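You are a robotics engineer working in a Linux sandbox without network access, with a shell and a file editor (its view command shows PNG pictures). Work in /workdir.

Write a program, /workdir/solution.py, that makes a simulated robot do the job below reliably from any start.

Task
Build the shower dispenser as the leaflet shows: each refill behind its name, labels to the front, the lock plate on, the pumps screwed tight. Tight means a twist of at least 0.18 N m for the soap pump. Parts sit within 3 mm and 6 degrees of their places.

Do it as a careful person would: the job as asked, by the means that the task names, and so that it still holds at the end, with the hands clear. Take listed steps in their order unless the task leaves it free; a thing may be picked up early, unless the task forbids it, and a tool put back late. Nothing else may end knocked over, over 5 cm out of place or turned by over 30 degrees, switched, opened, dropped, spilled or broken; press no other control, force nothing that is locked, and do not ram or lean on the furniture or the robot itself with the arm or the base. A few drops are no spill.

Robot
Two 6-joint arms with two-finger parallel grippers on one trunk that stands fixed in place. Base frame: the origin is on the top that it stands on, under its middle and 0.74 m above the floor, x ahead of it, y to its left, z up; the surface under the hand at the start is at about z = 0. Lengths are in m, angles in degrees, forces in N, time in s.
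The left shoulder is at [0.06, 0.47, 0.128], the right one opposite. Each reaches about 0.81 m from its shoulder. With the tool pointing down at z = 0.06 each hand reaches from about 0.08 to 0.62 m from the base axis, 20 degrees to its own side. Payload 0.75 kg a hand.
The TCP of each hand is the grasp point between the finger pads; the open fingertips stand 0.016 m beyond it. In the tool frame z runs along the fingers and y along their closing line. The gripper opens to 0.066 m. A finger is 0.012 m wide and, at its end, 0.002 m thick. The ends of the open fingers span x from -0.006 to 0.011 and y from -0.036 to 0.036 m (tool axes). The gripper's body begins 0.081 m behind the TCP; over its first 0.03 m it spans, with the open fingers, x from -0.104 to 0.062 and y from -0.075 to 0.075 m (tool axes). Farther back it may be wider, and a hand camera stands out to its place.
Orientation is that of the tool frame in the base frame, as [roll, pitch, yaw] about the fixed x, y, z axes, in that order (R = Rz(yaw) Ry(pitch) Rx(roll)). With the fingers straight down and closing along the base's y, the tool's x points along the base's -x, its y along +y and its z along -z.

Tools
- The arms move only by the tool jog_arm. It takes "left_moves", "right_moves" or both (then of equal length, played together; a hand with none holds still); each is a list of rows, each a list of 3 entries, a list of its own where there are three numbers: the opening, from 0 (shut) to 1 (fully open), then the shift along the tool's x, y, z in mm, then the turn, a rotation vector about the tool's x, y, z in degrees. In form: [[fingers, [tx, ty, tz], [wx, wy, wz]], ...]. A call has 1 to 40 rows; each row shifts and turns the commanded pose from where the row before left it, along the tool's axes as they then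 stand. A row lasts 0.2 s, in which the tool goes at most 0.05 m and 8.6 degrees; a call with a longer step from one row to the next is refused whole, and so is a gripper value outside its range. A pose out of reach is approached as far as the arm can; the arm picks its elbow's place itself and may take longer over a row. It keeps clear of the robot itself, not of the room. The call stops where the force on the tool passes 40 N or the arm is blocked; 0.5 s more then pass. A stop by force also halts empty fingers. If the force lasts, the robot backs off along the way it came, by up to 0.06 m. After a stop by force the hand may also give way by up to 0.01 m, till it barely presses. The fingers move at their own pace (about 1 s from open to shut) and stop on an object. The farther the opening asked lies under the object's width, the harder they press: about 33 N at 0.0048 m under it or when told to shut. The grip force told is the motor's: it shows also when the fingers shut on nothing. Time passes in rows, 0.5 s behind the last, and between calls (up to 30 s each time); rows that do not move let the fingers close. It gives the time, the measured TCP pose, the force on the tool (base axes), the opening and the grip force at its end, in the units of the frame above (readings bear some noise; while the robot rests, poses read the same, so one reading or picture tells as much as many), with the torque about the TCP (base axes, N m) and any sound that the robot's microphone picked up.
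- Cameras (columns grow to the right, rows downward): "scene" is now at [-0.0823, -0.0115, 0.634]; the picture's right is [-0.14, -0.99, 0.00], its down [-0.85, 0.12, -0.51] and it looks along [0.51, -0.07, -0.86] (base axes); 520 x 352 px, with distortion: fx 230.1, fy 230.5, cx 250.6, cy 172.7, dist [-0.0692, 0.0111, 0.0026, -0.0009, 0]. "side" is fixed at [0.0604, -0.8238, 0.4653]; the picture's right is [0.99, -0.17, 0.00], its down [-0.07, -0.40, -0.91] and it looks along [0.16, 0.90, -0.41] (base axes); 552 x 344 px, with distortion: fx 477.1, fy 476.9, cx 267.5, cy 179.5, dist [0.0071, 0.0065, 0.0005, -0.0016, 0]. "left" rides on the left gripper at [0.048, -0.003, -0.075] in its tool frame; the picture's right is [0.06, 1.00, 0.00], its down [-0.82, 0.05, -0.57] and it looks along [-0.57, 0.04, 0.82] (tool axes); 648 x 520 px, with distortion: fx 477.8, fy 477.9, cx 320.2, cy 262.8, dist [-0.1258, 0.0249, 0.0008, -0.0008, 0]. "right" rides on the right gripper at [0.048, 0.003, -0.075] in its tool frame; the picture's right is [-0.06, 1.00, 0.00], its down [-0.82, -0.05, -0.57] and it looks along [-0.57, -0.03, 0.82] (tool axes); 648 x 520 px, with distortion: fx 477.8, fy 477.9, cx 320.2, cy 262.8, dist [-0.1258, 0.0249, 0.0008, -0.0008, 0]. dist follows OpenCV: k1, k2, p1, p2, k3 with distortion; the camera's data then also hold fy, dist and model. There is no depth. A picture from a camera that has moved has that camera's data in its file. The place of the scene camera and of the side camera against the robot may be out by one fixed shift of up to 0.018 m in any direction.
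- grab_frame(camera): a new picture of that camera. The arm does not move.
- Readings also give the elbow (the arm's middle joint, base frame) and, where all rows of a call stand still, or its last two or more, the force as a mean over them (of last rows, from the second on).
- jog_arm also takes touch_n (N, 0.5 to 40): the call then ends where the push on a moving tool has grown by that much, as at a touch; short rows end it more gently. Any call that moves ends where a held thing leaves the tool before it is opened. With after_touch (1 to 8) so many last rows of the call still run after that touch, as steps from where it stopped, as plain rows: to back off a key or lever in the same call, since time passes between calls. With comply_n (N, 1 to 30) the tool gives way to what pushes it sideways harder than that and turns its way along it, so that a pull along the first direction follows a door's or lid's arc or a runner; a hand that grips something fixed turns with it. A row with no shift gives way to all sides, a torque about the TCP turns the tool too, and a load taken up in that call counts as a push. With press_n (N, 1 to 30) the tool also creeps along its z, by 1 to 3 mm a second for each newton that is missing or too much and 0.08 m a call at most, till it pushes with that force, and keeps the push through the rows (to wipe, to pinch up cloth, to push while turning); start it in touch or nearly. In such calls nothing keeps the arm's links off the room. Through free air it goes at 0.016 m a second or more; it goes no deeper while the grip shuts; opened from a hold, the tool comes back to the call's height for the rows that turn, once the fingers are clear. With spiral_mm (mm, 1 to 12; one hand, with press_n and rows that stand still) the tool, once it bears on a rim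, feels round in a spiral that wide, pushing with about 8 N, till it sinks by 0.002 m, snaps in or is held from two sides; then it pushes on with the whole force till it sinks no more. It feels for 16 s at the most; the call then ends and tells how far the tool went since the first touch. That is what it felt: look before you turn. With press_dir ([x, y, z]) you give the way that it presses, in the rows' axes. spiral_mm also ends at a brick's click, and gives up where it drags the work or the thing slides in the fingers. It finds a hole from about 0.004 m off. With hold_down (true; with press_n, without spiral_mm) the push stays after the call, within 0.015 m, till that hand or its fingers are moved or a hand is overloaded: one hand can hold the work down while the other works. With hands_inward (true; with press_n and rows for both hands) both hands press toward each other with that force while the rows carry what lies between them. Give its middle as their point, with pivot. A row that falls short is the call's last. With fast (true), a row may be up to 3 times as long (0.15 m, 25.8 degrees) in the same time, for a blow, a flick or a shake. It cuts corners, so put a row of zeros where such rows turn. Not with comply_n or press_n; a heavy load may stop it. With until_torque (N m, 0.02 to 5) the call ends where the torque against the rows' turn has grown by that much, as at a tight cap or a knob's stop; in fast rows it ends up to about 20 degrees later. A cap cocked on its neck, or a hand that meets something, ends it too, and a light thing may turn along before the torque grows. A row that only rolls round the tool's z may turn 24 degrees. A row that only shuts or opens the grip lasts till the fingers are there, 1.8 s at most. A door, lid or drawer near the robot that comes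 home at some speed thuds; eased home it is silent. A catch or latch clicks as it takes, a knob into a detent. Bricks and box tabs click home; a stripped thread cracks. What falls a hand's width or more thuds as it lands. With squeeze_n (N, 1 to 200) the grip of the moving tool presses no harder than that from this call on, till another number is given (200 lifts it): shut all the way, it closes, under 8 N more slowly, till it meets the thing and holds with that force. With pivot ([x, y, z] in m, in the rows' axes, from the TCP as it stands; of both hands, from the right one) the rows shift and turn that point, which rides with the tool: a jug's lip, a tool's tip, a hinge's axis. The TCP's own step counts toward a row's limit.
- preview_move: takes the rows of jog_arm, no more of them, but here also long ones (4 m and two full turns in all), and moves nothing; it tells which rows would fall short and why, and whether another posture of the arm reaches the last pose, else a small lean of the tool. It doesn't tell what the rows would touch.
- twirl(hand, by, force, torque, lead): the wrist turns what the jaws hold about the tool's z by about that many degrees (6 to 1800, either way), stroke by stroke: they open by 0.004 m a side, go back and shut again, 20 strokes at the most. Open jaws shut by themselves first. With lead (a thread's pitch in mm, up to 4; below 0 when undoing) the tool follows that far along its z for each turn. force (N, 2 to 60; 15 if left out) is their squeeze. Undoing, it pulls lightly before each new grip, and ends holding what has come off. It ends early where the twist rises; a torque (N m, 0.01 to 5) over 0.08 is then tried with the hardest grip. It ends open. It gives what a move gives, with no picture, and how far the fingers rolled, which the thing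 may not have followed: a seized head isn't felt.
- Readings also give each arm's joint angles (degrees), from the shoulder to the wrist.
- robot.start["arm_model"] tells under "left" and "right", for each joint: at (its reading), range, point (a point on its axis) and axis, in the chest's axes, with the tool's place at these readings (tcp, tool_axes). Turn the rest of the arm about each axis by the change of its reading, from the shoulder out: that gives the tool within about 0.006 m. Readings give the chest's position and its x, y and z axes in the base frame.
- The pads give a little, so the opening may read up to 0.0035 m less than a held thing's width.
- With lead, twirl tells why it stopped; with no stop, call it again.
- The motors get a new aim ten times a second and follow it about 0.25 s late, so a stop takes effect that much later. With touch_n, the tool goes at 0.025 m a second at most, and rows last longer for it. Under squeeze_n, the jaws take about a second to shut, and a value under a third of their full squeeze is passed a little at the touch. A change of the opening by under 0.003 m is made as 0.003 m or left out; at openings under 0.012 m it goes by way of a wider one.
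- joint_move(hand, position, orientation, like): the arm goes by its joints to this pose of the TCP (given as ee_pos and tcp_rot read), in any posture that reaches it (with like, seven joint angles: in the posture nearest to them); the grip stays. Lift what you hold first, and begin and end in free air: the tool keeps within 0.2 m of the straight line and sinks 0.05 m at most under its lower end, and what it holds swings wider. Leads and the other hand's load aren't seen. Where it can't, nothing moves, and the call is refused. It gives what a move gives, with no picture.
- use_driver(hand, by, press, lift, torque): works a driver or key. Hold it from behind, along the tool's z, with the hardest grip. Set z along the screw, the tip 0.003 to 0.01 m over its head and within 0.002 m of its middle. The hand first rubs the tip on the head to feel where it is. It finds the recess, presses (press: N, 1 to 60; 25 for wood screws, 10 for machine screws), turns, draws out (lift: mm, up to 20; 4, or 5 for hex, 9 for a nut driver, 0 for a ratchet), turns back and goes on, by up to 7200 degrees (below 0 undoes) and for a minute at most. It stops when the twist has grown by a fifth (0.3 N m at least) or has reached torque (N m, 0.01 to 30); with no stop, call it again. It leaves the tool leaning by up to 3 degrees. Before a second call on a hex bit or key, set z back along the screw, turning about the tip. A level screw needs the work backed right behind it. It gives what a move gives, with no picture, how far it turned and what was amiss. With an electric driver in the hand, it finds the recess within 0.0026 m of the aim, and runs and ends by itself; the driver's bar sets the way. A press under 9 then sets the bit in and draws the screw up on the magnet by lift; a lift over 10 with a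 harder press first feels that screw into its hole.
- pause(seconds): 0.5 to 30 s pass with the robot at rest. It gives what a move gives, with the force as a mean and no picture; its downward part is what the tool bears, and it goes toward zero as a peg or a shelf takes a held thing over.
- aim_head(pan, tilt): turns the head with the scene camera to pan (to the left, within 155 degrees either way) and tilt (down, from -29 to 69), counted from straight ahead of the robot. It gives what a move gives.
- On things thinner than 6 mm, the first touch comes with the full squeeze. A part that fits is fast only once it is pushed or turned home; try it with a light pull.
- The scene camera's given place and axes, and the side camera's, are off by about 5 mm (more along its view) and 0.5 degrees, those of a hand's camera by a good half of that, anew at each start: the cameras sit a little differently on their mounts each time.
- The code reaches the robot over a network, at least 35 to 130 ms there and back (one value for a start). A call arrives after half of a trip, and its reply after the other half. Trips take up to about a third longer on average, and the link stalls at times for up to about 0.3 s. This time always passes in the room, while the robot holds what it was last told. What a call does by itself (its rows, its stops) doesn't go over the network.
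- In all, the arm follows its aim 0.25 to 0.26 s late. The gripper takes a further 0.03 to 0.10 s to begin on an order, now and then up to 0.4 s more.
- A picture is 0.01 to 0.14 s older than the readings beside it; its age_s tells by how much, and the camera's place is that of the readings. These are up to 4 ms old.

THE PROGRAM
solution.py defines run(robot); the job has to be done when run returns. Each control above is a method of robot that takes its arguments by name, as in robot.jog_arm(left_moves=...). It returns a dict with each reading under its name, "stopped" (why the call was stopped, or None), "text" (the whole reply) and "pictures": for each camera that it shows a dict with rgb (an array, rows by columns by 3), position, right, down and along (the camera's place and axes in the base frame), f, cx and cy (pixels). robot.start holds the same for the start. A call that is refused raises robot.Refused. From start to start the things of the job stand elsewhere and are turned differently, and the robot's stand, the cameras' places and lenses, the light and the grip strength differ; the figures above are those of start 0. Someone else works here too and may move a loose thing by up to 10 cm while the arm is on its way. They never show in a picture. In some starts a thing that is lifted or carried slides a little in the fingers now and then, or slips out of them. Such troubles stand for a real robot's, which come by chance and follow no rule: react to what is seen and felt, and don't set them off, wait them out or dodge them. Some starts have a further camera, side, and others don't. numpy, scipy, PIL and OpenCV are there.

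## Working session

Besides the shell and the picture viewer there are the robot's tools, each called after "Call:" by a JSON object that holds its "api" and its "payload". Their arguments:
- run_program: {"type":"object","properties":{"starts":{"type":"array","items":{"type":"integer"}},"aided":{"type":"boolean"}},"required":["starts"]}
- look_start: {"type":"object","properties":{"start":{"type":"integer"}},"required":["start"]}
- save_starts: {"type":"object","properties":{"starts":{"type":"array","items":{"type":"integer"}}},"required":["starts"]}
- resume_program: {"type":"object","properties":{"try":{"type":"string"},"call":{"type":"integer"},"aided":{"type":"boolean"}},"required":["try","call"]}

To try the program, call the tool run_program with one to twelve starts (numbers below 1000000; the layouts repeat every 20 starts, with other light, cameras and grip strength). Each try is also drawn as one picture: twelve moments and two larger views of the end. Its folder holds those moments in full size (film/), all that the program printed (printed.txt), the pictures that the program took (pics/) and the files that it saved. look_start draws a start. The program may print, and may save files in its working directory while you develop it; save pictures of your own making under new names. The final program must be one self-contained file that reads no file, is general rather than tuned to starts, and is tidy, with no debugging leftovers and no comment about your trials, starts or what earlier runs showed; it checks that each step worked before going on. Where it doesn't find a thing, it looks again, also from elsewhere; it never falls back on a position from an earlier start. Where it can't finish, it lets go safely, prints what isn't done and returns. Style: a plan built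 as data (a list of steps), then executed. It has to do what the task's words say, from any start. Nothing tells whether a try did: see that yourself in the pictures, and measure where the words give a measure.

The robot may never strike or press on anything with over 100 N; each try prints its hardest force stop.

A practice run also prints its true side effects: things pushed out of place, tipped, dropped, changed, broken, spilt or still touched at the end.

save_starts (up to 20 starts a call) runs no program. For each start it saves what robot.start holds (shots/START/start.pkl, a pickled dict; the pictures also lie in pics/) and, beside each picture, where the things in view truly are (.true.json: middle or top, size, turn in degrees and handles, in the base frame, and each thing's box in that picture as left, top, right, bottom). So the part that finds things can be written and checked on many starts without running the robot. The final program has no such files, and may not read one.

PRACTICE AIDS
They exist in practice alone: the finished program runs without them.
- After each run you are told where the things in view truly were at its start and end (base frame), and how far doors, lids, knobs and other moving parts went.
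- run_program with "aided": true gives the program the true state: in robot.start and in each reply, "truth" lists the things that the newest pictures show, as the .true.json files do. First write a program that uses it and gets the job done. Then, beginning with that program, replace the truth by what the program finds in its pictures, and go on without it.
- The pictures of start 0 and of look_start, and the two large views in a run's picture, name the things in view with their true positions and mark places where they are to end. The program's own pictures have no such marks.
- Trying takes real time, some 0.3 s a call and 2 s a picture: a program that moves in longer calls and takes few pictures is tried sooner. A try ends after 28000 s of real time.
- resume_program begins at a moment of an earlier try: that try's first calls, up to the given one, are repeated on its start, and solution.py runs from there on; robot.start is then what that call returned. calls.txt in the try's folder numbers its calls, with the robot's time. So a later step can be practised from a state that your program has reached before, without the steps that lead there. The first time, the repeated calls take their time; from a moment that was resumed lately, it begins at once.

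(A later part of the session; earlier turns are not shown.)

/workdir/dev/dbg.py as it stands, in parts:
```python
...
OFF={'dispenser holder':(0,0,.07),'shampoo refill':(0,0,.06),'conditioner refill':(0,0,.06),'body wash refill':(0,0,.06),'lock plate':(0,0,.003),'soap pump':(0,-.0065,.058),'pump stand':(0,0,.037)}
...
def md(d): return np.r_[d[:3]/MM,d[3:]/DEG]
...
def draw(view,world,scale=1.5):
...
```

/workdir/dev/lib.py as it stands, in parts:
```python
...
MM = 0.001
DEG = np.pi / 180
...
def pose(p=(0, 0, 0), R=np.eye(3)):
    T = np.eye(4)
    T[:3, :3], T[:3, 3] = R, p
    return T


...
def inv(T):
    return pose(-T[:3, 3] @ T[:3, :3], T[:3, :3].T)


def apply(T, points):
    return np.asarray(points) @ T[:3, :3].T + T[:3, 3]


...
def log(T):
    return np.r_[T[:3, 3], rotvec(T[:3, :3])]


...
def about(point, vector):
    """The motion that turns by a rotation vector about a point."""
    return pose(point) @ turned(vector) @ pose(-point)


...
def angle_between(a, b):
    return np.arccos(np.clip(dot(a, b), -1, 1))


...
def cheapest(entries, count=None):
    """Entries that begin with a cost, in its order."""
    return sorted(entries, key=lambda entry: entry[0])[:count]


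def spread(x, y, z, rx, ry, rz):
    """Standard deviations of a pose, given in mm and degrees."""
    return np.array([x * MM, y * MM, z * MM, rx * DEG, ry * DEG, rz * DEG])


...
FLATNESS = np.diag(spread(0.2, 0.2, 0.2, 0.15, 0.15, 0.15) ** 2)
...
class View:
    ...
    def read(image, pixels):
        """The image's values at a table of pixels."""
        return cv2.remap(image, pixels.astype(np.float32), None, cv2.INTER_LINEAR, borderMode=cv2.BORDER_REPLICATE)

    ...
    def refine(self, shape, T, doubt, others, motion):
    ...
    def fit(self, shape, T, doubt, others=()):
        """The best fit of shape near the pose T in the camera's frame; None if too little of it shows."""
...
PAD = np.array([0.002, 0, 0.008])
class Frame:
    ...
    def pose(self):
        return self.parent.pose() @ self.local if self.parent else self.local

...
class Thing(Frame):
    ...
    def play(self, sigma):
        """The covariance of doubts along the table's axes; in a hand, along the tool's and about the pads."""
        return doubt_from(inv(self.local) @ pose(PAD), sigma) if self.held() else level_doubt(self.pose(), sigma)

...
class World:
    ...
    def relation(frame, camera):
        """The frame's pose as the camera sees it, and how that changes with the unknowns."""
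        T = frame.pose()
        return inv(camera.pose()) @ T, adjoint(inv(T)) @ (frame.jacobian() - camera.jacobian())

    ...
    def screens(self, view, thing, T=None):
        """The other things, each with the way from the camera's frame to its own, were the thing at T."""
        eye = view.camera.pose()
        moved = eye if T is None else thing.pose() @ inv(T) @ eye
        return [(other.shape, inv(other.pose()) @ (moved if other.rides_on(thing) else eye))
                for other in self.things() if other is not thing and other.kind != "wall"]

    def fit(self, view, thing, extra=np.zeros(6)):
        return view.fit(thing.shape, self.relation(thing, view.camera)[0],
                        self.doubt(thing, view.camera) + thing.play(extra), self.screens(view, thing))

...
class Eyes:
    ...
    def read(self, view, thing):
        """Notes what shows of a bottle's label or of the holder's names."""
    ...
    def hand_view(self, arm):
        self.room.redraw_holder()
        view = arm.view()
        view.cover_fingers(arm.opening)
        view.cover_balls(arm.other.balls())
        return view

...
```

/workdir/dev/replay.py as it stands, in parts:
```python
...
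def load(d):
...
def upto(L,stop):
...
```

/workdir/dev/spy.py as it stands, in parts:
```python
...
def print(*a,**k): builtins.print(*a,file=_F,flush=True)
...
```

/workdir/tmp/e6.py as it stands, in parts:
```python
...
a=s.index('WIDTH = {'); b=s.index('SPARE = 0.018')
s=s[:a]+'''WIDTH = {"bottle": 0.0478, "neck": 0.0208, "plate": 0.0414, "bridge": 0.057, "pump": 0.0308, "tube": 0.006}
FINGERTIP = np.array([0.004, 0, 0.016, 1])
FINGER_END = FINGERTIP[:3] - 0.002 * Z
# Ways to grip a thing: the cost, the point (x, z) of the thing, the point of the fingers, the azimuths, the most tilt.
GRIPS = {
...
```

```bash
cd /workdir && sed -n '/^#33  pick/,/^#124/p' runs/023_start14/spy.txt | cut -c1-190 | head -48; sed -n '/^#90  pick/,/^#197/p' runs/023_start0/spy.txt | cut -c1-190 | head -44
```

```text
#33  pick body wash left tilt 0
#37   see *body  0.73{3.7 -1.2 -0.2 -0.8 t0/0} shamp 0.90 holde 0.49 condi 0.99
#41   see *body  0.65{3.8 -1.2 -0.2 -0.9 t0/0} shamp 0.89 holde 0.45 condi 0.98
#45   see *body  0.76{2.4 -2.3 1.3 -1.1 t0/1} holde 0.59 condi 0.92 shamp 0.78
#45   picked 0.0475 in hand [ 0.24  0.47  0.65  0.24 -0.33 -0.14]
#45  set_down body wash on None [120. 160.   0.]
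#48   see *body  0.50{2.1 -1.5 7.6 -0.2 t1/1}
#52   see *body  0.49{2.3 -2.0 7.4 -1.1 t0/1}
#52   lower from [ 1.28 -0.09 12.42 -0.1   0.44 -1.08]
  # 58 jog_arm STOP stopped in row 4 (left hand): the force on the tool passed its limit at 42 N (the readings are from after the stop); the commanded pose is now the measured one
put the body wash behind its name: stopped in row 4 (left hand): the force on the tool passed its limit at 42 N (the readings are from after the stop); the commanded pose is now the measured
#62  set_down body wash on None [320. 360.   0.]
#64   see *body  0.44{3.8 -2.1 8.4 -0.4 t0/1}
#67   see *body  0.46{3.8 -2.4 9.2 -0.9 t0/1}
#67   lower from [ 0.04 -0.52 13.16 -0.06  0.1   0.1 ]
  # 72 jog_arm STOP stopped in row 4 (left hand): the force on the tool passed its limit at 41 N (the readings are from after the stop); the commanded pose is now the measured one
put the body wash behind its name: stopped in row 4 (left hand): the force on the tool passed its limit at 41 N (the readings are from after the stop); the commanded pose is now the measured
#76  set_down body wash on None [320. 360.   0.]
#78   see *body  0.49{4.4 -1.7 8.0 -1.0 t1/1}
#81   see *body  0.48{3.8 -2.3 8.7 -1.0 t0/1}
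#81   lower from [-0.36 -0.35 12.69  0.02  0.4   0.  ]
  # 86 jog_arm STOP stopped in row 4 (left hand): the force on the tool passed its limit at 42 N (the readings are from after the stop); the commanded pose is now the measured one
put the body wash behind its name: stopped in row 4 (left hand): the force on the tool passed its limit at 42 N (the readings are from after the stop); the commanded pose is now the measured
#90  set_down body wash on None [320. 360.   0.]
#92   see *body  0.48{4.1 -2.3 6.6 -0.3 t1/2}
#95   see *body  0.50{4.4 -2.7 6.4 -0.7 t0/1}
#95   lower from [-0.12 -0.61 14.36  0.32  0.19 -0.71]
#101   lowered [ 6.34  1.76  5.8   0.56 -2.37  0.33] [0.7, -3.7, 25.7]
#102   see *body  0.49{4.0 -2.3 4.4 -0.6 t1/0}
#105   see *body  0.67{2.2 -1.1 0.3 -0.0 t0/0} shamp 0.95
#105   set [ 1.92  0.39  0.32  0.28 -0.27  0.99]
#105  pick body wash left tilt 50
#109   see *body  0.79{2.2 -0.7 0.6 0.2 t0/0} condi 0.70 lock  0.93 holde 0.62
#112   see *body  0.84{2.2 -0.6 0.7 0.1 t0/0} holde 0.43
#120   see holde 0.72 *body  0.94{2.0 -0.7 -0.1 0.7 t1/0}
#120   picked 0.0475 in hand [ 0.44 -0.39  0.17 -0.71 -0.17 -0.11]
#120  set_down body wash on holder [ 390.49 -163.     14.03]
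#124   see *body  0.78{1.7 1.0 1.7 -0.5 t1/1} pump  0.67
#90  pick conditioner left tilt 30
#97   see lock  0.86 *condi 0.76{-3.0 0.3 -0.0 0.6 t0/0} body  0.74 pump  0.40 pump 0.74 pump 0.80
#102   see lock  0.86 *condi 0.72{-3.0 0.1 -0.0 0.6 t0/0} pump  0.40 pump 0.73 body  0.69 pump 0.79
#106   see lock  0.82 pump 0.77 *condi 0.70{-2.1 -0.7 -0.1 0.6 t1/0} pump  0.58 body  0.59
#106   picked 0.0475 in hand [-0.81 -0.27 -0.6  -0.17  1.14  0.23]
#106  set_down conditioner on holder [340.55 -82.97  14.11]
#110   see *condi 0.69{-0.9 0.1 0.5 0.4 t1/1} lock  0.96 pump 0.64 pump 0.70
#111   vague 1.12
#111   peek
#116   see pump 0.52 condi 0.51 lock  0.92 *holde 0.96{-1.4 0.1 0.1 0.1 t0/0}
#124   see *condi 0.64{-0.9 0.9 0.8 0.4 t2/0} lock  0.94 pump 0.61 pump 0.69
#124 SLID conditioner [0.66 0.05 6.86] 2
#124   lower from [ 1.48 -0.16 31.72  0.19 -1.84  0.21]
#130   lowered [ 0.07 -1.   22.8  -0.49  0.62  0.46] [-0.3, 2.3, 3.3]
#131   see *condi 0.63{-0.6 1.1 0.8 0.5 t0/2} pump 0.65 pump 0.69 lock  0.92
#132   peek
#135   see pump 0.81 condi 0.58 *holde 0.92{-1.1 0.8 0.2 0.1 t0/0} lock  0.99 shamp 0.68
#140   see *condi 0.64{-0.3 0.9 1.0 1.0 t0/1} lock  0.95 pump 0.59 pump 0.75
#140   lower from [ 0.57 -0.8  40.87 -0.14 -0.42 -0.06]
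#149   lowered [-0.86 -1.61 23.61 -0.28  0.79  0.32] [-0.3, 1.2, 5.2]
#150   see *condi 0.62{-0.6 0.6 0.8 0.3 t0/2} pump 0.68 pump 0.71 lock  0.94
#151   peek
#154   see pump 0.70 condi 0.61 *holde 0.92{-1.2 0.7 0.2 0.1 t0/0}
#157   see *condi 0.63{-0.4 1.0 0.6 0.9 t0/1} lock  0.95 pump 0.64 pump 0.76
#157   lower from [-1.91  0.11 38.43 -0.03 -0.39 -0.17]
#167   lowered [ 0.2  -0.93 21.96 -0.25  0.62  0.55] [5.3, -5.3, 6.6]
#168   see *condi 0.61{-0.9 0.5 0.8 0.5 t0/2} pump 0.67 pump 0.70 lock  0.94
#169   peek
#174   see pump 0.70 condi 0.40 *holde 0.97{-0.8 1.1 0.2 0.1 t0/0} shamp 0.72
#179   see *condi 0.69{-0.5 1.6 0.8 0.8 t0/1} lock  0.97 pump 0.62 pump 0.74
#179 SLID conditioner [-0.28  0.01  5.95] 0
#179   lower from [ 2.39 -0.2  33.61 -0.   -0.36 -0.29]
#193   lowered [-0.44 -0.13  0.35 -0.16  0.43  0.72] [-3.6, 9.3, 4.9]
#194   see *condi 0.71{-1.1 1.1 0.7 0.7 t0/1} pump 0.67 pump 0.78 shamp 0.80
#197   see pump 0.70 pump 0.76 *condi 0.85{-0.9 0.9 0.5 -0.2 t0/0} shamp 0.80 lock  0.97 pump  0.31 holde 0.94
```

```bash
cd /workdir && cat > tmp/land.py <<'E'
exec(open('/workdir/dev/replay.py').read())
name,call=sys.argv[1],int(sys.argv[2])
L=load(name); job=upto(L,call-1); arm=[a for a in job.arms if a.load()][0]; th=arm.load(); w=job.room
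class Rb:
    def grab_frame(**k): return L[call][2]
arm.robot=Rb; v=job.eyes.hand_view(arm); base=th.local.copy()
print('gravity in tool',-arm.pose()[2,:3])
g=-arm.pose()[2,:3]*(1,0,1); ims=[]
res=[]
for slide in range(-4,16,2):
    row=[]
    for r in range(-10,11,2):
        th.local=pose(g*slide*MM)@about(PAD,Y*r*DEG)@base
        f=v.fit(th.shape,w.relation(th,v.camera)[0],th.play(spread(.5,.3,.5,.3,.5,.3))+FLATNESS,w.screens(v,th))
        row.append('%2.0f'%(100*f['score']) if f else '  '); res.append((-f['score'],inv(arm.pose())@v.camera.pose()@f['pose']))
    print('%3d'%slide,' '.join(row))
for T in (base,cheapest(res)[0][1]):
    th.local=T; ims.append(draw(v,w,1)); print(md(log(inv(pose(PAD))@T@inv(base)@pose(PAD))))
cv2.imwrite('tmp/m.png',np.hstack(ims))
E
export OMP_NUM_THREADS=1 OPENBLAS_NUM_THREADS=1; LIB=023 python tmp/land.py 023_start14 48; cp tmp/m.png tmp/m1.png;  LIB=023 python tmp/land.py 023_start9 236; python -c "
import cv2,numpy as np
cv2.imwrite('tmp/m.png',cv2.resize(np.vstack([cv2.imread('tmp/m1.png'),cv2.imread('tmp/m.png')]),None,fx=.85,fy=.85,interpolation=cv2.INTER_AREA))"
```

```text
replay ends at 48 grab_frame
gravity in tool [0.   0.01 1.  ]
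 -4 30 28 26 27 25 41 27 29 12  8  4
 -2 29 31 20 31 26 46 34 30 10  8  6
  0 25 29 31 34 23 46 39 30 13 11  7
  2 24 26 29 33 28 52 47 41 13 10  5
  4 28 25 30 37 56 70 69 42 17 19 11
  6 28 28 28 35 65 76 76 66 19 21 19
  8 26 29 29 30 62 73 72 61 25 19 18
 10 22 21 26 28 53 60 61 40 20 18 17
 12 21 17 23 27 48 58 56 28 17 16 16
 14 21 17 23 22 44 52 48 24 19 19 17
[-0. -0. -0.  0.  0.  0.]
[ 0.02 -0.02  6.29  0.31  0.71  0.16]
replay ends at 236 grab_frame
gravity in tool [ 0.61 -0.    0.8 ]
 -4 30 29 36 38 34 34 41 38 33 31 24
 -2 35 38 44 46 57 54 52 41 38 42 31
  0 35 38 42 54 59 60 56 51 47 45 34
  2 34 39 44 49 54 57 55 47 40 38 33
  4 29 34 36 38 35 31 25 31 30 32 24
  6 29 29 29 30 31 32 31 20 20 21 20
  8 22 25 29 30 26 29 22 22 18 20 15
 10 23 22 24 24 26 28 26 28 26 19 25
 12 32 28 27 31 26 27 26 27 23 22 30
 14 26 23 26 26 27 26 26 22 18 19 26
[-0.  0. -0.  0.  0.  0.]
[-0.05 -0.02  0.09  0.02 -0.21  0.02]
```

View /workdir/tmp/m.png

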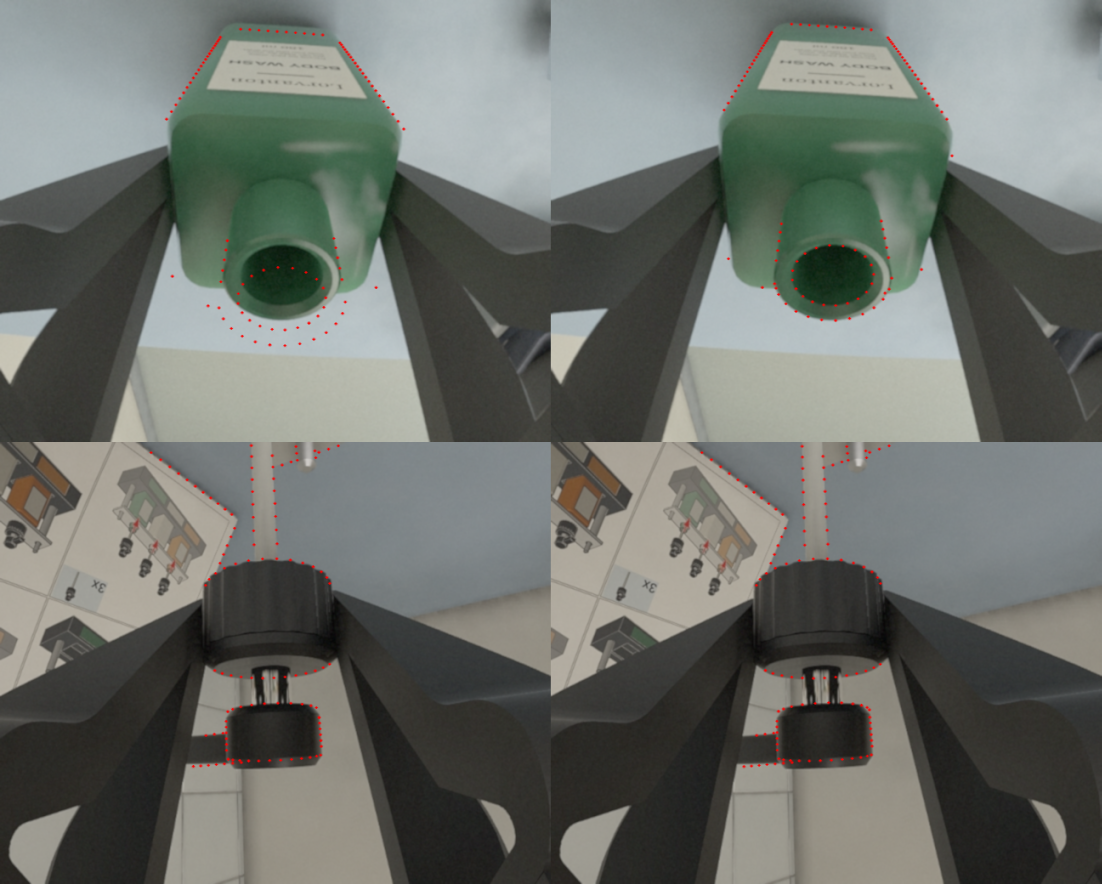

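```bash
cd /workdir && cat > tmp/land2.py <<'E'
exec(open('/workdir/dev/replay.py').read())
name,call=sys.argv[1],int(sys.argv[2])
L=load(name); job=upto(L,call-1); arm=[a for a in job.arms if a.load()][0]; th=arm.load(); w=job.room
class Rb:
    def grab_frame(**k): return L[call][2]
arm.robot=Rb; v=job.eyes.hand_view(arm); base=th.local.copy()
res=[]
for x,z,r in itertools.product(range(-6,7,2),range(-6,7,2),range(-12,13,3)):
    th.local=pose((x*MM,0,z*MM))@about(PAD,Y*r*DEG)@base
    f=v.refine(th.shape,w.relation(th,v.camera)[0],th.play(spread(1,.3,1,1,1.5,1))+FLATNESS,w.screens(v,th),np.zeros(6))
    if f: res.append((-f['score'],inv(arm.pose())@v.camera.pose()@f['pose']))
t=[t for t in L[call][2]['truth'] if t['name']=='soap pump']
for s,T in cheapest(res,8):
    th.local=T; c=apply(th.pose(),OFF['soap pump']); tt=min(t,key=lambda t:np.linalg.norm(t['centre']-c))
    print('%.2f'%-s,md(log(inv(pose(PAD))@T@inv(base)@pose(PAD))),(c-tt['centre'])/MM,'tilt %.1f/%d'%(angle_between(th.pose()[:3,2],Z)/DEG,tt['tilt']))
ims=[]
for T in (base,cheapest(res)[0][1]):
    th.local=T; ims.append(draw(v,w,2)[:,330:970][:850])
cv2.imwrite('tmp/m.png',np.hstack(ims))
E
export OMP_NUM_THREADS=1 OPENBLAS_NUM_THREADS=1; LIB=023 python tmp/land2.py 023_start9 236
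```

```text
replay ends at 236 grab_frame
0.60 [-0.34  0.05  0.54  0.13  0.14 -0.01] [ 0.49  5.22 -0.37] tilt 0.1/5
0.60 [-0.13 -0.02 -0.    0.29 -1.09  0.32] [0.58 5.27 0.04] tilt 1.2/5
0.59 [-0.07 -0.02  0.06  0.22 -0.49  0.27] [ 0.43  5.01 -0.1 ] tilt 0.6/5
0.59 [-0.11 -0.02  0.29  0.03  0.2   0.05] [ 0.34  4.89 -0.32] tilt 0.1/5
0.59 [ 0.02 -0.01  0.12  0.    0.4   0.01] [ 0.18  4.63 -0.29] tilt 0.3/5
0.58 [-0.36 -0.03  0.33  0.26 -1.08  0.28] [ 0.77  5.6  -0.09] tilt 1.2/5
0.57 [ 0.19  0.01 -0.24  0.22 -0.39  0.29] [ 0.2   4.62 -0.04] tilt 0.5/5
0.57 [-0.09 -0.02 -0.16  0.3  -1.53  0.29] [0.64 5.35 0.18] tilt 1.6/5
```

View /workdir/tmp/m.png

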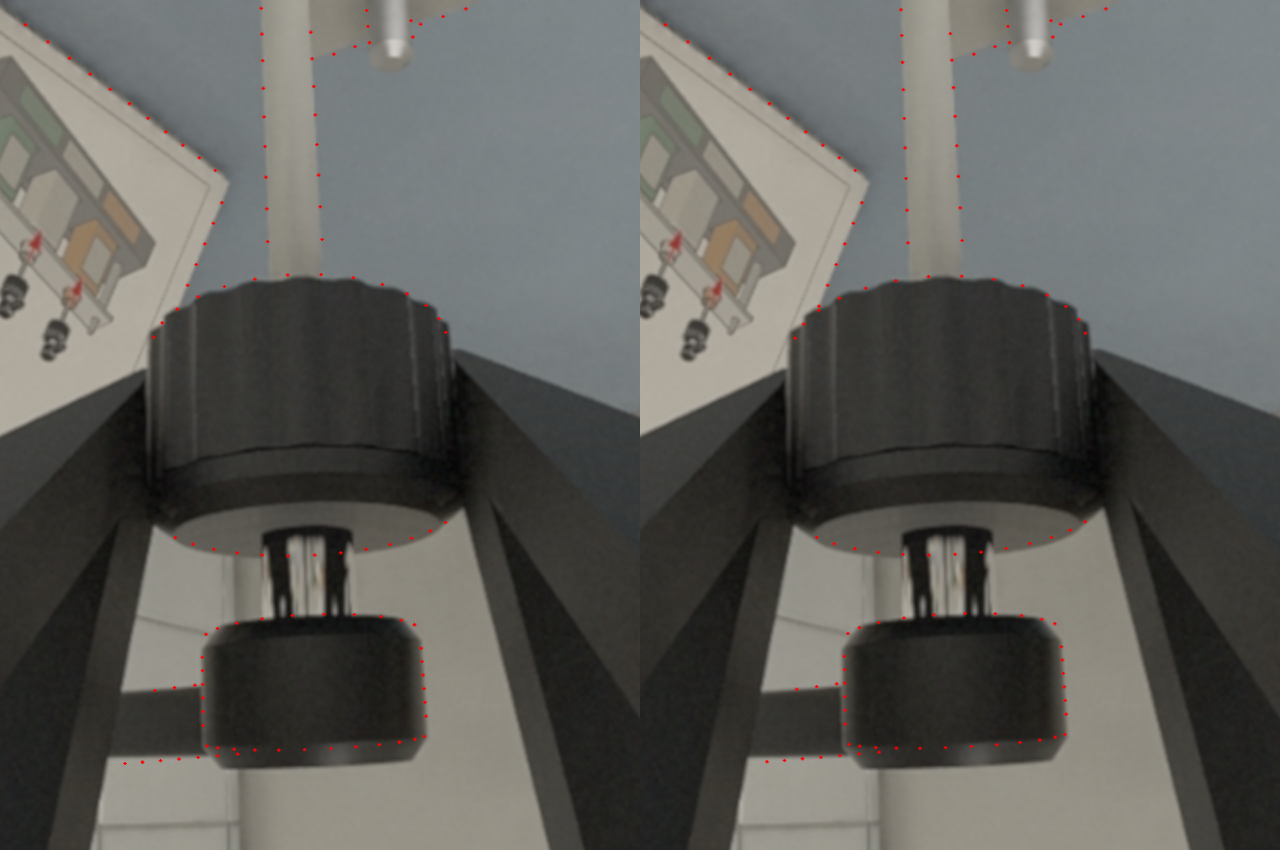

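```bash
cd /workdir; wc -l src/*; cat src/a_base.py src/b_shapes.py
```

```text
   158 src/a_base.py
   278 src/b_shapes.py
   271 src/c_vision.py
   202 src/d_world.py
   182 src/e_room.py
   254 src/f_plan.py
   163 src/g_arm.py
   298 src/h_eyes.py
   246 src/i_hands.py
   184 src/j_job.py
  2236 total
import contextlib
import copy
import functools
import itertools
from dataclasses import dataclass

import cv2
import numpy as np

# ---------------------------------------------------------------- geometry

X, Y, Z = np.eye(3)
MM = 0.001
DEG = np.pi / 180


def unit(v):
    v = np.asarray(v, float)
    return v / np.maximum(np.linalg.norm(v, axis=-1, keepdims=True), 1e-12)


def dot(a, b):
    return np.einsum("...i,...i", a, b)


def wrap(angle):
    return (angle + np.pi) % (2 * np.pi) - np.pi


def rot(vector):
    """Rotation matrix of a rotation vector."""
    return cv2.Rodrigues(np.array(vector, float))[0]


def rotvec(R):
    skew = np.array([R[2, 1] - R[1, 2], R[0, 2] - R[2, 0], R[1, 0] - R[0, 1]]) / 2
    if np.trace(R) > 0:
        return unit(skew) * np.arctan2(np.linalg.norm(skew), (np.trace(R) - 1) / 2)
    return cv2.Rodrigues(np.ascontiguousarray(R))[0].ravel()


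def pose(p=(0, 0, 0), R=np.eye(3)):
    T = np.eye(4)
    T[:3, :3], T[:3, 3] = R, p
    return T


def turned(vector):
    return pose(R=rot(vector))


def inv(T):
    return pose(-T[:3, 3] @ T[:3, :3], T[:3, :3].T)


def apply(T, points):
    return np.asarray(points) @ T[:3, :3].T + T[:3, 3]


def exp(d):
    """Pose of a shift and a rotation vector."""
    return pose(d[:3], rot(d[3:]))


def log(T):
    return np.r_[T[:3, 3], rotvec(T[:3, :3])]


def adjoint(T):
    """Takes a small motion from the frame T to the frame that T is given in."""
    A = np.zeros((6, 6))
    A[:3, :3] = A[3:, 3:] = T[:3, :3]
    A[:3, 3:] = np.cross(T[:3, 3], T[:3, :3].T).T
    return A


def raised(T, height):
    return pose(height * Z) @ T


def about(point, vector):
    """The motion that turns by a rotation vector about a point."""
    return pose(point) @ turned(vector) @ pose(-point)


def heading(R):
    """The part of a rotation that turns about z."""
    return np.arctan2(R[1, 0] - R[0, 1], R[0, 0] + R[1, 1])


def angle_between(a, b):
    return np.arccos(np.clip(dot(a, b), -1, 1))


def apart(A, B):
    """The distance and the angle between two poses."""
    way = log(inv(A) @ B)
    return np.linalg.norm(way[:3]), np.linalg.norm(way[3:])


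def cheapest(entries, count=None):
    """Entries that begin with a cost, in its order."""
    return sorted(entries, key=lambda entry: entry[0])[:count]


def spread(x, y, z, rx, ry, rz):
    """Standard deviations of a pose, given in mm and degrees."""
    return np.array([x * MM, y * MM, z * MM, rx * DEG, ry * DEG, rz * DEG])


# ---------------------------------------------------------------- arm kinematics

DOWN = turned(np.pi * Y)
UPPER_ARM = np.array([0.0595, 0, 0.300])
FOREARM = 0.300
WRIST_TO_TCP = 0.1997
JOINT_RANGE = DEG * np.array([[-170, 170], [-100, 66], [25, 165], [-165, 165], [15, 121], [-169, 169]])
JOINT_STOPS = JOINT_RANGE + DEG * np.array([[-2, 2], [-2, 2], [-6, 2], [-2, 2], [-2, 2], [-2, 2]])
SHOULDER = {"left": np.array([0.06, 0.47, 0.128]), "right": np.array([0.06, -0.47, 0.128])}


def chain(side, q):
    """The tool's pose, the joints' axes and a point on each axis."""
    R, axes = np.eye(3), []
    turns = []
    for axis, angle in zip((Z, Y, Y, Z, Y, Z), q):
        axes.append(R @ axis)
        R = R @ rot(axis * angle)
        turns.append(R)
    shoulder = SHOULDER[side]
    elbow = shoulder + turns[1] @ UPPER_ARM
    wrist = elbow + FOREARM * turns[2][:, 2]
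    points = [shoulder, shoulder, elbow, wrist, wrist, wrist]
    return pose(wrist + WRIST_TO_TCP * R[:, 2], R), np.array(axes), np.array(points)


def forward(side, q):
    return chain(side, q)[0]


def inverse(side, T):
    """Joint angles, elbow up; the elbow comes out straight where T is out of reach."""
    wrist = T[:3, 3] - WRIST_TO_TCP * T[:3, 2] - SHOULDER[side]
    upper, crank = np.linalg.norm(UPPER_ARM), np.arctan2(UPPER_ARM[0], UPPER_ARM[2])
    bend = np.arccos(np.clip((wrist @ wrist - upper ** 2 - FOREARM ** 2) / (2 * upper * FOREARM), -1, 1))
    waist = np.arctan2(wrist[1], wrist[0])
    lift = (np.arctan2(np.hypot(*wrist[:2]), wrist[2]) - crank
            - np.arctan2(FOREARM * np.sin(bend), upper + FOREARM * np.cos(bend)))
    M = (rot(Z * waist) @ rot(Y * (lift + bend + crank))).T @ T[:3, :3]
    return np.array([waist, lift, bend + crank, np.arctan2(M[1, 2], M[0, 2]),
                     np.arccos(np.clip(M[2, 2], -1, 1)), np.arctan2(M[2, 1], -M[2, 0])])


def room_in_joints(q, limits=JOINT_RANGE):
    """How far the joints are from their limits; below 0 beyond them."""
    return min((q - limits[:, 0]).min(), (limits[:, 1] - q).min())


# ---------------------------------------------------------------- shapes of the things (mm)

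OUTLINE, CREASE, MARK = range(3)
ANY = np.zeros(3)
DARK = -unit([1, 1, 1])
CREAM = unit([1, 0.45, -0.2])


class Shape:
    """Edge samples to match in pictures, and solids that hide things and are to be avoided.

    An edge sample has a place, a direction, the normals of its two faces, a rounding radius
    and a tint: the way in which the colour inside the edge differs from the one outside.
    """

    def __init__(self, tint):
        self.tint, self.table, self.boxes, self.cylinders = tint, np.zeros((0, 18)), [], []

    def edge(self, points, along, normal_a, normal_b, kind, radius=0, tint=None, weight=1):
        columns = (points * MM, along, normal_a, normal_b, self.tint if tint is None else tint,
                   (kind, radius * MM, weight))
        self.table = np.r_[self.table, np.hstack([np.broadcast_to(c, points.shape) for c in columns])]

    def line(self, a, b, normal_a, normal_b, kind, count, **more):
        a, b = np.array(a, float), np.array(b, float)
        shares = (np.arange(count)[:, None] + 0.5) / max(count, 1)
        self.edge(a + shares * (b - a), unit(b - a), normal_a, normal_b, kind, **more)

    def ring(self, centre, size, up, kind, count, **more):
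        angles = (np.arange(count) + 0.5) * 2 * np.pi / count
        out = np.c_[np.cos(angles), np.sin(angles), np.zeros(count)]
        self.edge(centre + size * out, np.cross(Z, out), up * Z, out, kind, **more)

    def patch(self, centre, u, v, normal, counts, **more):
        for (a, b), count, sign in ((s, n, k) for s, n in zip(((u, v), (v, u)), counts) for k in (-1, 1)):
            middle = centre + sign * b
            self.line(middle - 0.9 * a, middle + 0.9 * a, normal, sign * unit(b), MARK, count, **more)

    def rod(self, x, radius, bottom, top, count, trim=(1, 1), **more):
        self.cylinders.append(np.array([x, radius, bottom, top]) * MM)
        for a, b in ((X, Y), (Y, -X), (-X, -Y), (-Y, X)):
            self.line((x, 0, bottom + trim[0]), (x, 0, top - trim[1]), a, b, OUTLINE, count, radius=radius, **more)

    def box(self, low, high, counts=(0, 0, 0), kind=CREASE, radii=(0, 0, 0), trim=0, underside=True, **more):
        low, high, axes = np.array(low, float), np.array(high, float), np.eye(3)
        self.boxes.append((low * MM, high * MM, max(radii) * MM))
        for i, sj, sk in itertools.product(range(3), (-1, 1), (-1, 1)):
            j, k = (i + 1) % 3, (i + 2) % 3
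            normal_a, normal_b = sj * axes[j], sk * axes[k]
            if underside or normal_a[2] + normal_b[2] >= 0:
                middle = (low + high) / 2 + (normal_a + normal_b) * ((high - low) / 2 - radii[i])
                half = axes[i] * ((high - low)[i] / 2 - max(trim, radii[j], radii[k]))
                self.line(middle - half, middle + half, normal_a, normal_b, kind, counts[i], radius=radii[i], **more)

    def edges(self, eye):
        """Edge points as seen from eye, with their outward direction and whether they show."""
        centre, along, normal_a, normal_b, tint = np.hsplit(self.table[:, :15], 5)
        kind, radius, weight = self.table[:, 15:].T
        across = eye - centre - dot(eye - centre, along)[:, None] * along
        out = np.cross(along, unit(across))
        out *= np.where(dot(out, normal_a + normal_b) < 0, -1, 1)[:, None]
        sine = np.minimum(radius / np.maximum(np.linalg.norm(across, axis=1), 1e-6), 0.9)[:, None]
        out = out * np.sqrt(1 - sine ** 2) + unit(across) * sine
        points = centre + radius[:, None] * out
        sight = unit(eye - points)
        face_a, face_b = dot(sight, normal_a), dot(sight, normal_b)
        outline, mark = face_a * face_b < 0, kind == MARK
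        shows = np.select([kind == OUTLINE, mark], [outline, face_a > 0.15], np.maximum(face_a, face_b) > 0.03)
        off_surface = np.where(mark[:, None], normal_a, np.where(outline[:, None], out, normal_a + normal_b))
        plain = outline | mark
        return {"points": points, "along": along, "out": np.where(mark[:, None], normal_b, out),
                "probe": points + 1.2 * MM * off_surface, "tint": tint * plain[:, None],
                "weight": weight * np.where(plain, 1, 0.5), "shows": shows & (abs(dot(sight, along)) < 0.98)}

    def hides(self, points, eye):
        """Which points have a solid between them and the eye."""
        ray = eye - points + 1e-9
        hidden = np.zeros(len(points), bool)
        for low, high, radius in self.boxes:
            inset = 0.3 * radius * (X + Y)
            a, b = (low + inset - points) / ray, (high - inset - points) / ray
            hidden |= np.maximum(np.minimum(a, b).max(1), 0) < np.minimum(np.maximum(a, b).min(1), 1)
        for x, radius, bottom, top in self.cylinders:
            start, flat = points[:, :2] - (x, 0), ray[:, :2]
            square = dot(flat, flat)
            middle = -dot(start, flat) / square
            half = np.sqrt(np.maximum(middle ** 2 - (dot(start, start) - radius ** 2) / square, 0))
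            a, b = (bottom - points[:, 2]) / ray[:, 2], (top - points[:, 2]) / ray[:, 2]
            hidden |= (np.maximum(np.maximum(middle - half, np.minimum(a, b)), 0)
                       < np.minimum(np.minimum(middle + half, np.maximum(a, b)), 1))
        return hidden

    def bounds(self):
        """The lowest and the highest corner of each solid."""
        return np.array([box[:2] for box in self.boxes]
                        + [((x - r, -r, bottom), (x + r, r, top)) for x, r, bottom, top in self.cylinders])

    def corners(self):
        return np.array([list(itertools.product(*bounds.T)) for bounds in self.bounds()])

    def centre(self):
        bounds = self.bounds()
        return (bounds.min((0, 1)) + bounds.max((0, 1))) / 2

    def near(self, points, margin):
        """Which points lie within a margin of the box round all solids."""
        bounds = self.bounds()
        return ((points > bounds.min((0, 1)) - margin) & (points < bounds.max((0, 1)) + margin)).all(-1)

    def distance(self, points):
        """Signed distance of points from the solids."""
        gaps = [(abs(points - (low + high) / 2) - (high - low) / 2 + radius, radius)
                for low, high, radius in self.boxes]
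        gaps += [(np.c_[np.hypot(points[:, 0] - x, points[:, 1]) - radius,
                        abs(points[:, 2] - (bottom + top) / 2) - (top - bottom) / 2], 0)
                 for x, radius, bottom, top in self.cylinders]
        return np.min([np.linalg.norm(np.maximum(gap, 0), axis=1) + np.minimum(gap.max(1), 0) - radius
                       for gap, radius in gaps], axis=0)


PITCH = 80
POCKETS = (-PITCH, 0, PITCH)
POST = 128
POCKET_FLOOR = 14
POST_SHOULDER = 113.6
NECK_TOP = 119
STAND_HOLES = (-65, 0, 65)
SIGN = {"height": 20.75, "out": 42, "half": (28, 9), "least": 0.3}
LABEL = {"height": 63.6, "out": 23.9, "half": (13, 20), "least": 1}
REFILLS = {
    "shampoo": {"tint": unit([1, -0.1, -0.8]), "hue": (0.77, 0.21)},
    "body wash": {"tint": unit([-0.6, 0.45, -0.7]), "hue": (0.18, 0.57)},
    "conditioner": {"tint": CREAM, "hue": (0.4, 0.34)},
}


def refill_of_hue(hue):
    return min(REFILLS, key=lambda name: np.linalg.norm(hue - REFILLS[name]["hue"]))


def holder_shape(sides=(), filled=()):
    """The holder, with its name signs on the given sides along y and the rims of its empty pockets."""
    shape = Shape(DARK)
    shape.box((-144.7, -42, 3), (144.7, 42, 39.75), (50, 16, 6), trim=3)
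    shape.boxes[0][1][2] = 38.2 * MM
    for x in POCKETS:
        if x not in filled:
            shape.patch((x, 0, 38.2), 24.65 * X, 24.65 * Y, Z, (8, 8))
        for side in sides:
            shape.patch((x, side * SIGN["out"], SIGN["height"]), 35 * X, 12.8 * Z, side * Y, (8, 3), tint=ANY)
    for x in (-POST, POST):
        shape.rod(x, 6.95, 39.75, POST_SHOULDER, 12, trim=(10, 2), tint=ANY)
        shape.rod(x, 4, POST_SHOULDER, 137, 5, trim=(2, 1), tint=ANY)
        shape.ring((x, 0, POST_SHOULDER), 6.95, 1, CREASE, 12, tint=ANY, weight=0.5)
    return shape


def bottle_shape(tint=ANY):
    shape = Shape(tint)
    shape.box((-23.9, -23.9, -0.5), (23.9, 23.9, 99.6), (10, 10, 22), OUTLINE, (4, 4, 6.7))
    shape.rod(0, 10.4, 99.6, NECK_TOP, 5, trim=(3, 2), tint=ANY, weight=0.5)
    shape.ring((0, 0, NECK_TOP), 10.4, 1, OUTLINE, 24, tint=ANY, weight=0.5)
    shape.ring((0, 0, 118), 7.3, 1, MARK, 20, tint=DARK)
    return shape


def plate_shape(tint=ANY):
    shape = Shape(tint)
    shape.box((-139.8, -20.7, 0), (139.8, 20.7, 6), (50, 8, 0), trim=2, underside=False)
    for x, size, count in ((0, 13, 24), (PITCH, 13, 24), (-PITCH, 13, 24), (POST, 5, 12), (-POST, 5, 12)):
        shape.ring((x, 0, 6), size, 1, MARK, count, tint=-tint)
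    return shape


def pump_shape(tint=ANY):
    shape = Shape(tint)
    for radius, bottom, top, count in ((15.4, 75.3, 92.7, 32), (10.3, 105.3, 114.9, 24)):
        shape.rod(0, radius, bottom, top, 6)
        shape.ring((0, 0, bottom), radius, -1, OUTLINE, count)
        shape.ring((0, 0, top), radius, 1, OUTLINE, count)
    shape.box((-4.3, -28.7, 108.9), (4.3, -9, 115.2), (3, 7, 2), OUTLINE, (1, 1, 1))
    shape.rod(0, 3, 0, 75.3, 14, trim=(2, 12), tint=-tint)
    shape.ring((0, 0, 0), 3, -1, OUTLINE, 8, tint=-tint)
    return shape


def stand_shape():
    shape = Shape(CREAM)
    shape.box((-21.75, -84.8, 7), (21.75, 84.8, 74), (8, 24, 8), trim=3, underside=False, weight=0.5)
    shape.box((-45, -90, 0), (45, 90, 7), (18, 40, 0), OUTLINE, trim=8)
    return shape


def leaflet_shape():
    """The leaflet's board; the room behind it counts as solid."""
    shape = Shape(CREAM)
    shape.box((-210, 0, 0), (210, 3, 303), (40, 0, 30), OUTLINE, trim=5)
    shape.boxes[0][1][1] = 120 * MM
    return shape


def finger_shape(opening):
    """The outline of both fingers, in the tool's frame."""
    shape = Shape(DARK)
    for sign in (-1, 1):
        for a, b, out, count in (((8, -0.05, 15.85), (0.5, -0.13, 15.7), -Y, 8),
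                                 ((8.8, 2.67, 13.8), (13.52, 13.21, -10), X, 16),
                                 ((-3.54, 0.43, 10), (-18.14, 4.53, -30), -Y, 16)):
            a, b, out = (v * (1, sign, 1) for v in (a + opening / MM / 2 * Y, b + opening / MM / 2 * Y, out))
            shape.line(a, b, unit(X - Z), out, MARK, count)
    return shape


FINGER_HULLS = MM * np.array([
    [(9, 0, 16), (8.4, 2, 16), (-1, 0, 16), (20, 27, -42), (-24, 6, -46), (-24, 45, -46)],
    [(19, 4, -33), (19, 60, -33), (-10, 4, -30), (-24, 6, -46), (-24, 60, -46), (10, 60, -50)]])


def plain_shape(boxes=(), rods=()):
    shape = Shape(ANY)
    for low, high in boxes:
        shape.box(low, high)
    for x, radius, bottom, top in rods:
        shape.rod(x, radius, bottom, top, 0)
    return shape


ARM_BASE = plain_shape([((-190, -50, 0), (0, 50, 60))], [(0, 95, 0, 45), (0, 55, 45, 170)])
PLATE_REST = plain_shape([((-51, -34, -16), (-39, 34, -1)), ((39, -34, -16), (51, 34, -1)),
                          ((-39, -6, -16), (39, 6, -8))])
SPOUT = plain_shape([((-4.3, -28.7, 108.9), (4.3, -9, 115.2))])
FIXTURES = {
    "mast": ((0, 0, 0), plain_shape(rods=[(0, 50, 0, 110), (-25, 40, 110, 250), (-65, 42, 250, 400)])),
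    "left base": (SHOULDER["left"] * (1, 1, 0), ARM_BASE),
    "right base": (SHOULDER["right"] * (1, 1, 0), ARM_BASE),
}
WALLS = {
    "left wall": ((0, 0.59, 0), plain_shape([((-500, 0, 0), (900, 300, 900))])),
    "right wall": ((0, -0.61, 0), plain_shape([((-500, -300, 0), (900, 0, 900))])),
    "back wall": ((0.63, 0, 0), plain_shape([((0, -900, 0), (300, 900, 900))])),
}


def balls_in_box(low, high, radius):
    """Balls (x, y, z, radius; m) that fill a box given in mm."""
    ticks = [np.linspace(a + radius, b - radius, int(np.ceil((b - a - 2 * radius) / (1.5 * radius))) + 1)
             if b - a > 2 * radius else [(a + b) / 2] for a, b in zip(low, high)]
    return MM * np.array([(*point, radius) for point in itertools.product(*ticks)])


def one_finger():
    balls = []
    for z in (15, 10, 5, 0, -6, -13, -21, -30, -40, -52, -66):
        share = min((16 - z) / 58, 1)
        inner, outer = 6 * share, 2 + 27 * share
        radius = max((outer - inner) / 2, 1.5)
        balls.append(balls_in_box((-1 - 26 * share, inner, z), (9 + 11 * share, outer, z), radius))
    return np.vstack(balls)


def finger_balls(opening):
    balls = FINGER_BALLS + (0, opening / 2, 0, 0)
    return np.r_[balls, balls * (1, -1, 1, 1)]


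FINGER_BALLS = one_finger()
HAND_BALLS = np.vstack([balls_in_box((-26, -77, -112), (18, 77, -76), 18),
                        balls_in_box((15, -14, -98), (62, 14, -70), 14),
                        balls_in_box((-36, -28, -225), (26, 28, -105), 29),
                        balls_in_box((-108, -24, -142), (-30, 24, -97), 20)]) + (0, 0, 0, 7 * MM)
CARRIED_BALLS = {
    "bottle": np.r_[balls_in_box((-24.5, -24.5, 0), (24.5, 24.5, 100), 10), [[0, 0, 0.11, 0.011]]],
    "plate": balls_in_box((-141, -22, -1), (141, 22, 7), 5),
    "pump": np.r_[balls_in_box((-3, -3, 0), (3, 3, 78), 3), balls_in_box((-15, -15, 75), (15, 15, 116), 10),
                  balls_in_box((-4, -30, 108), (4, -9, 116), 4)],
}
```

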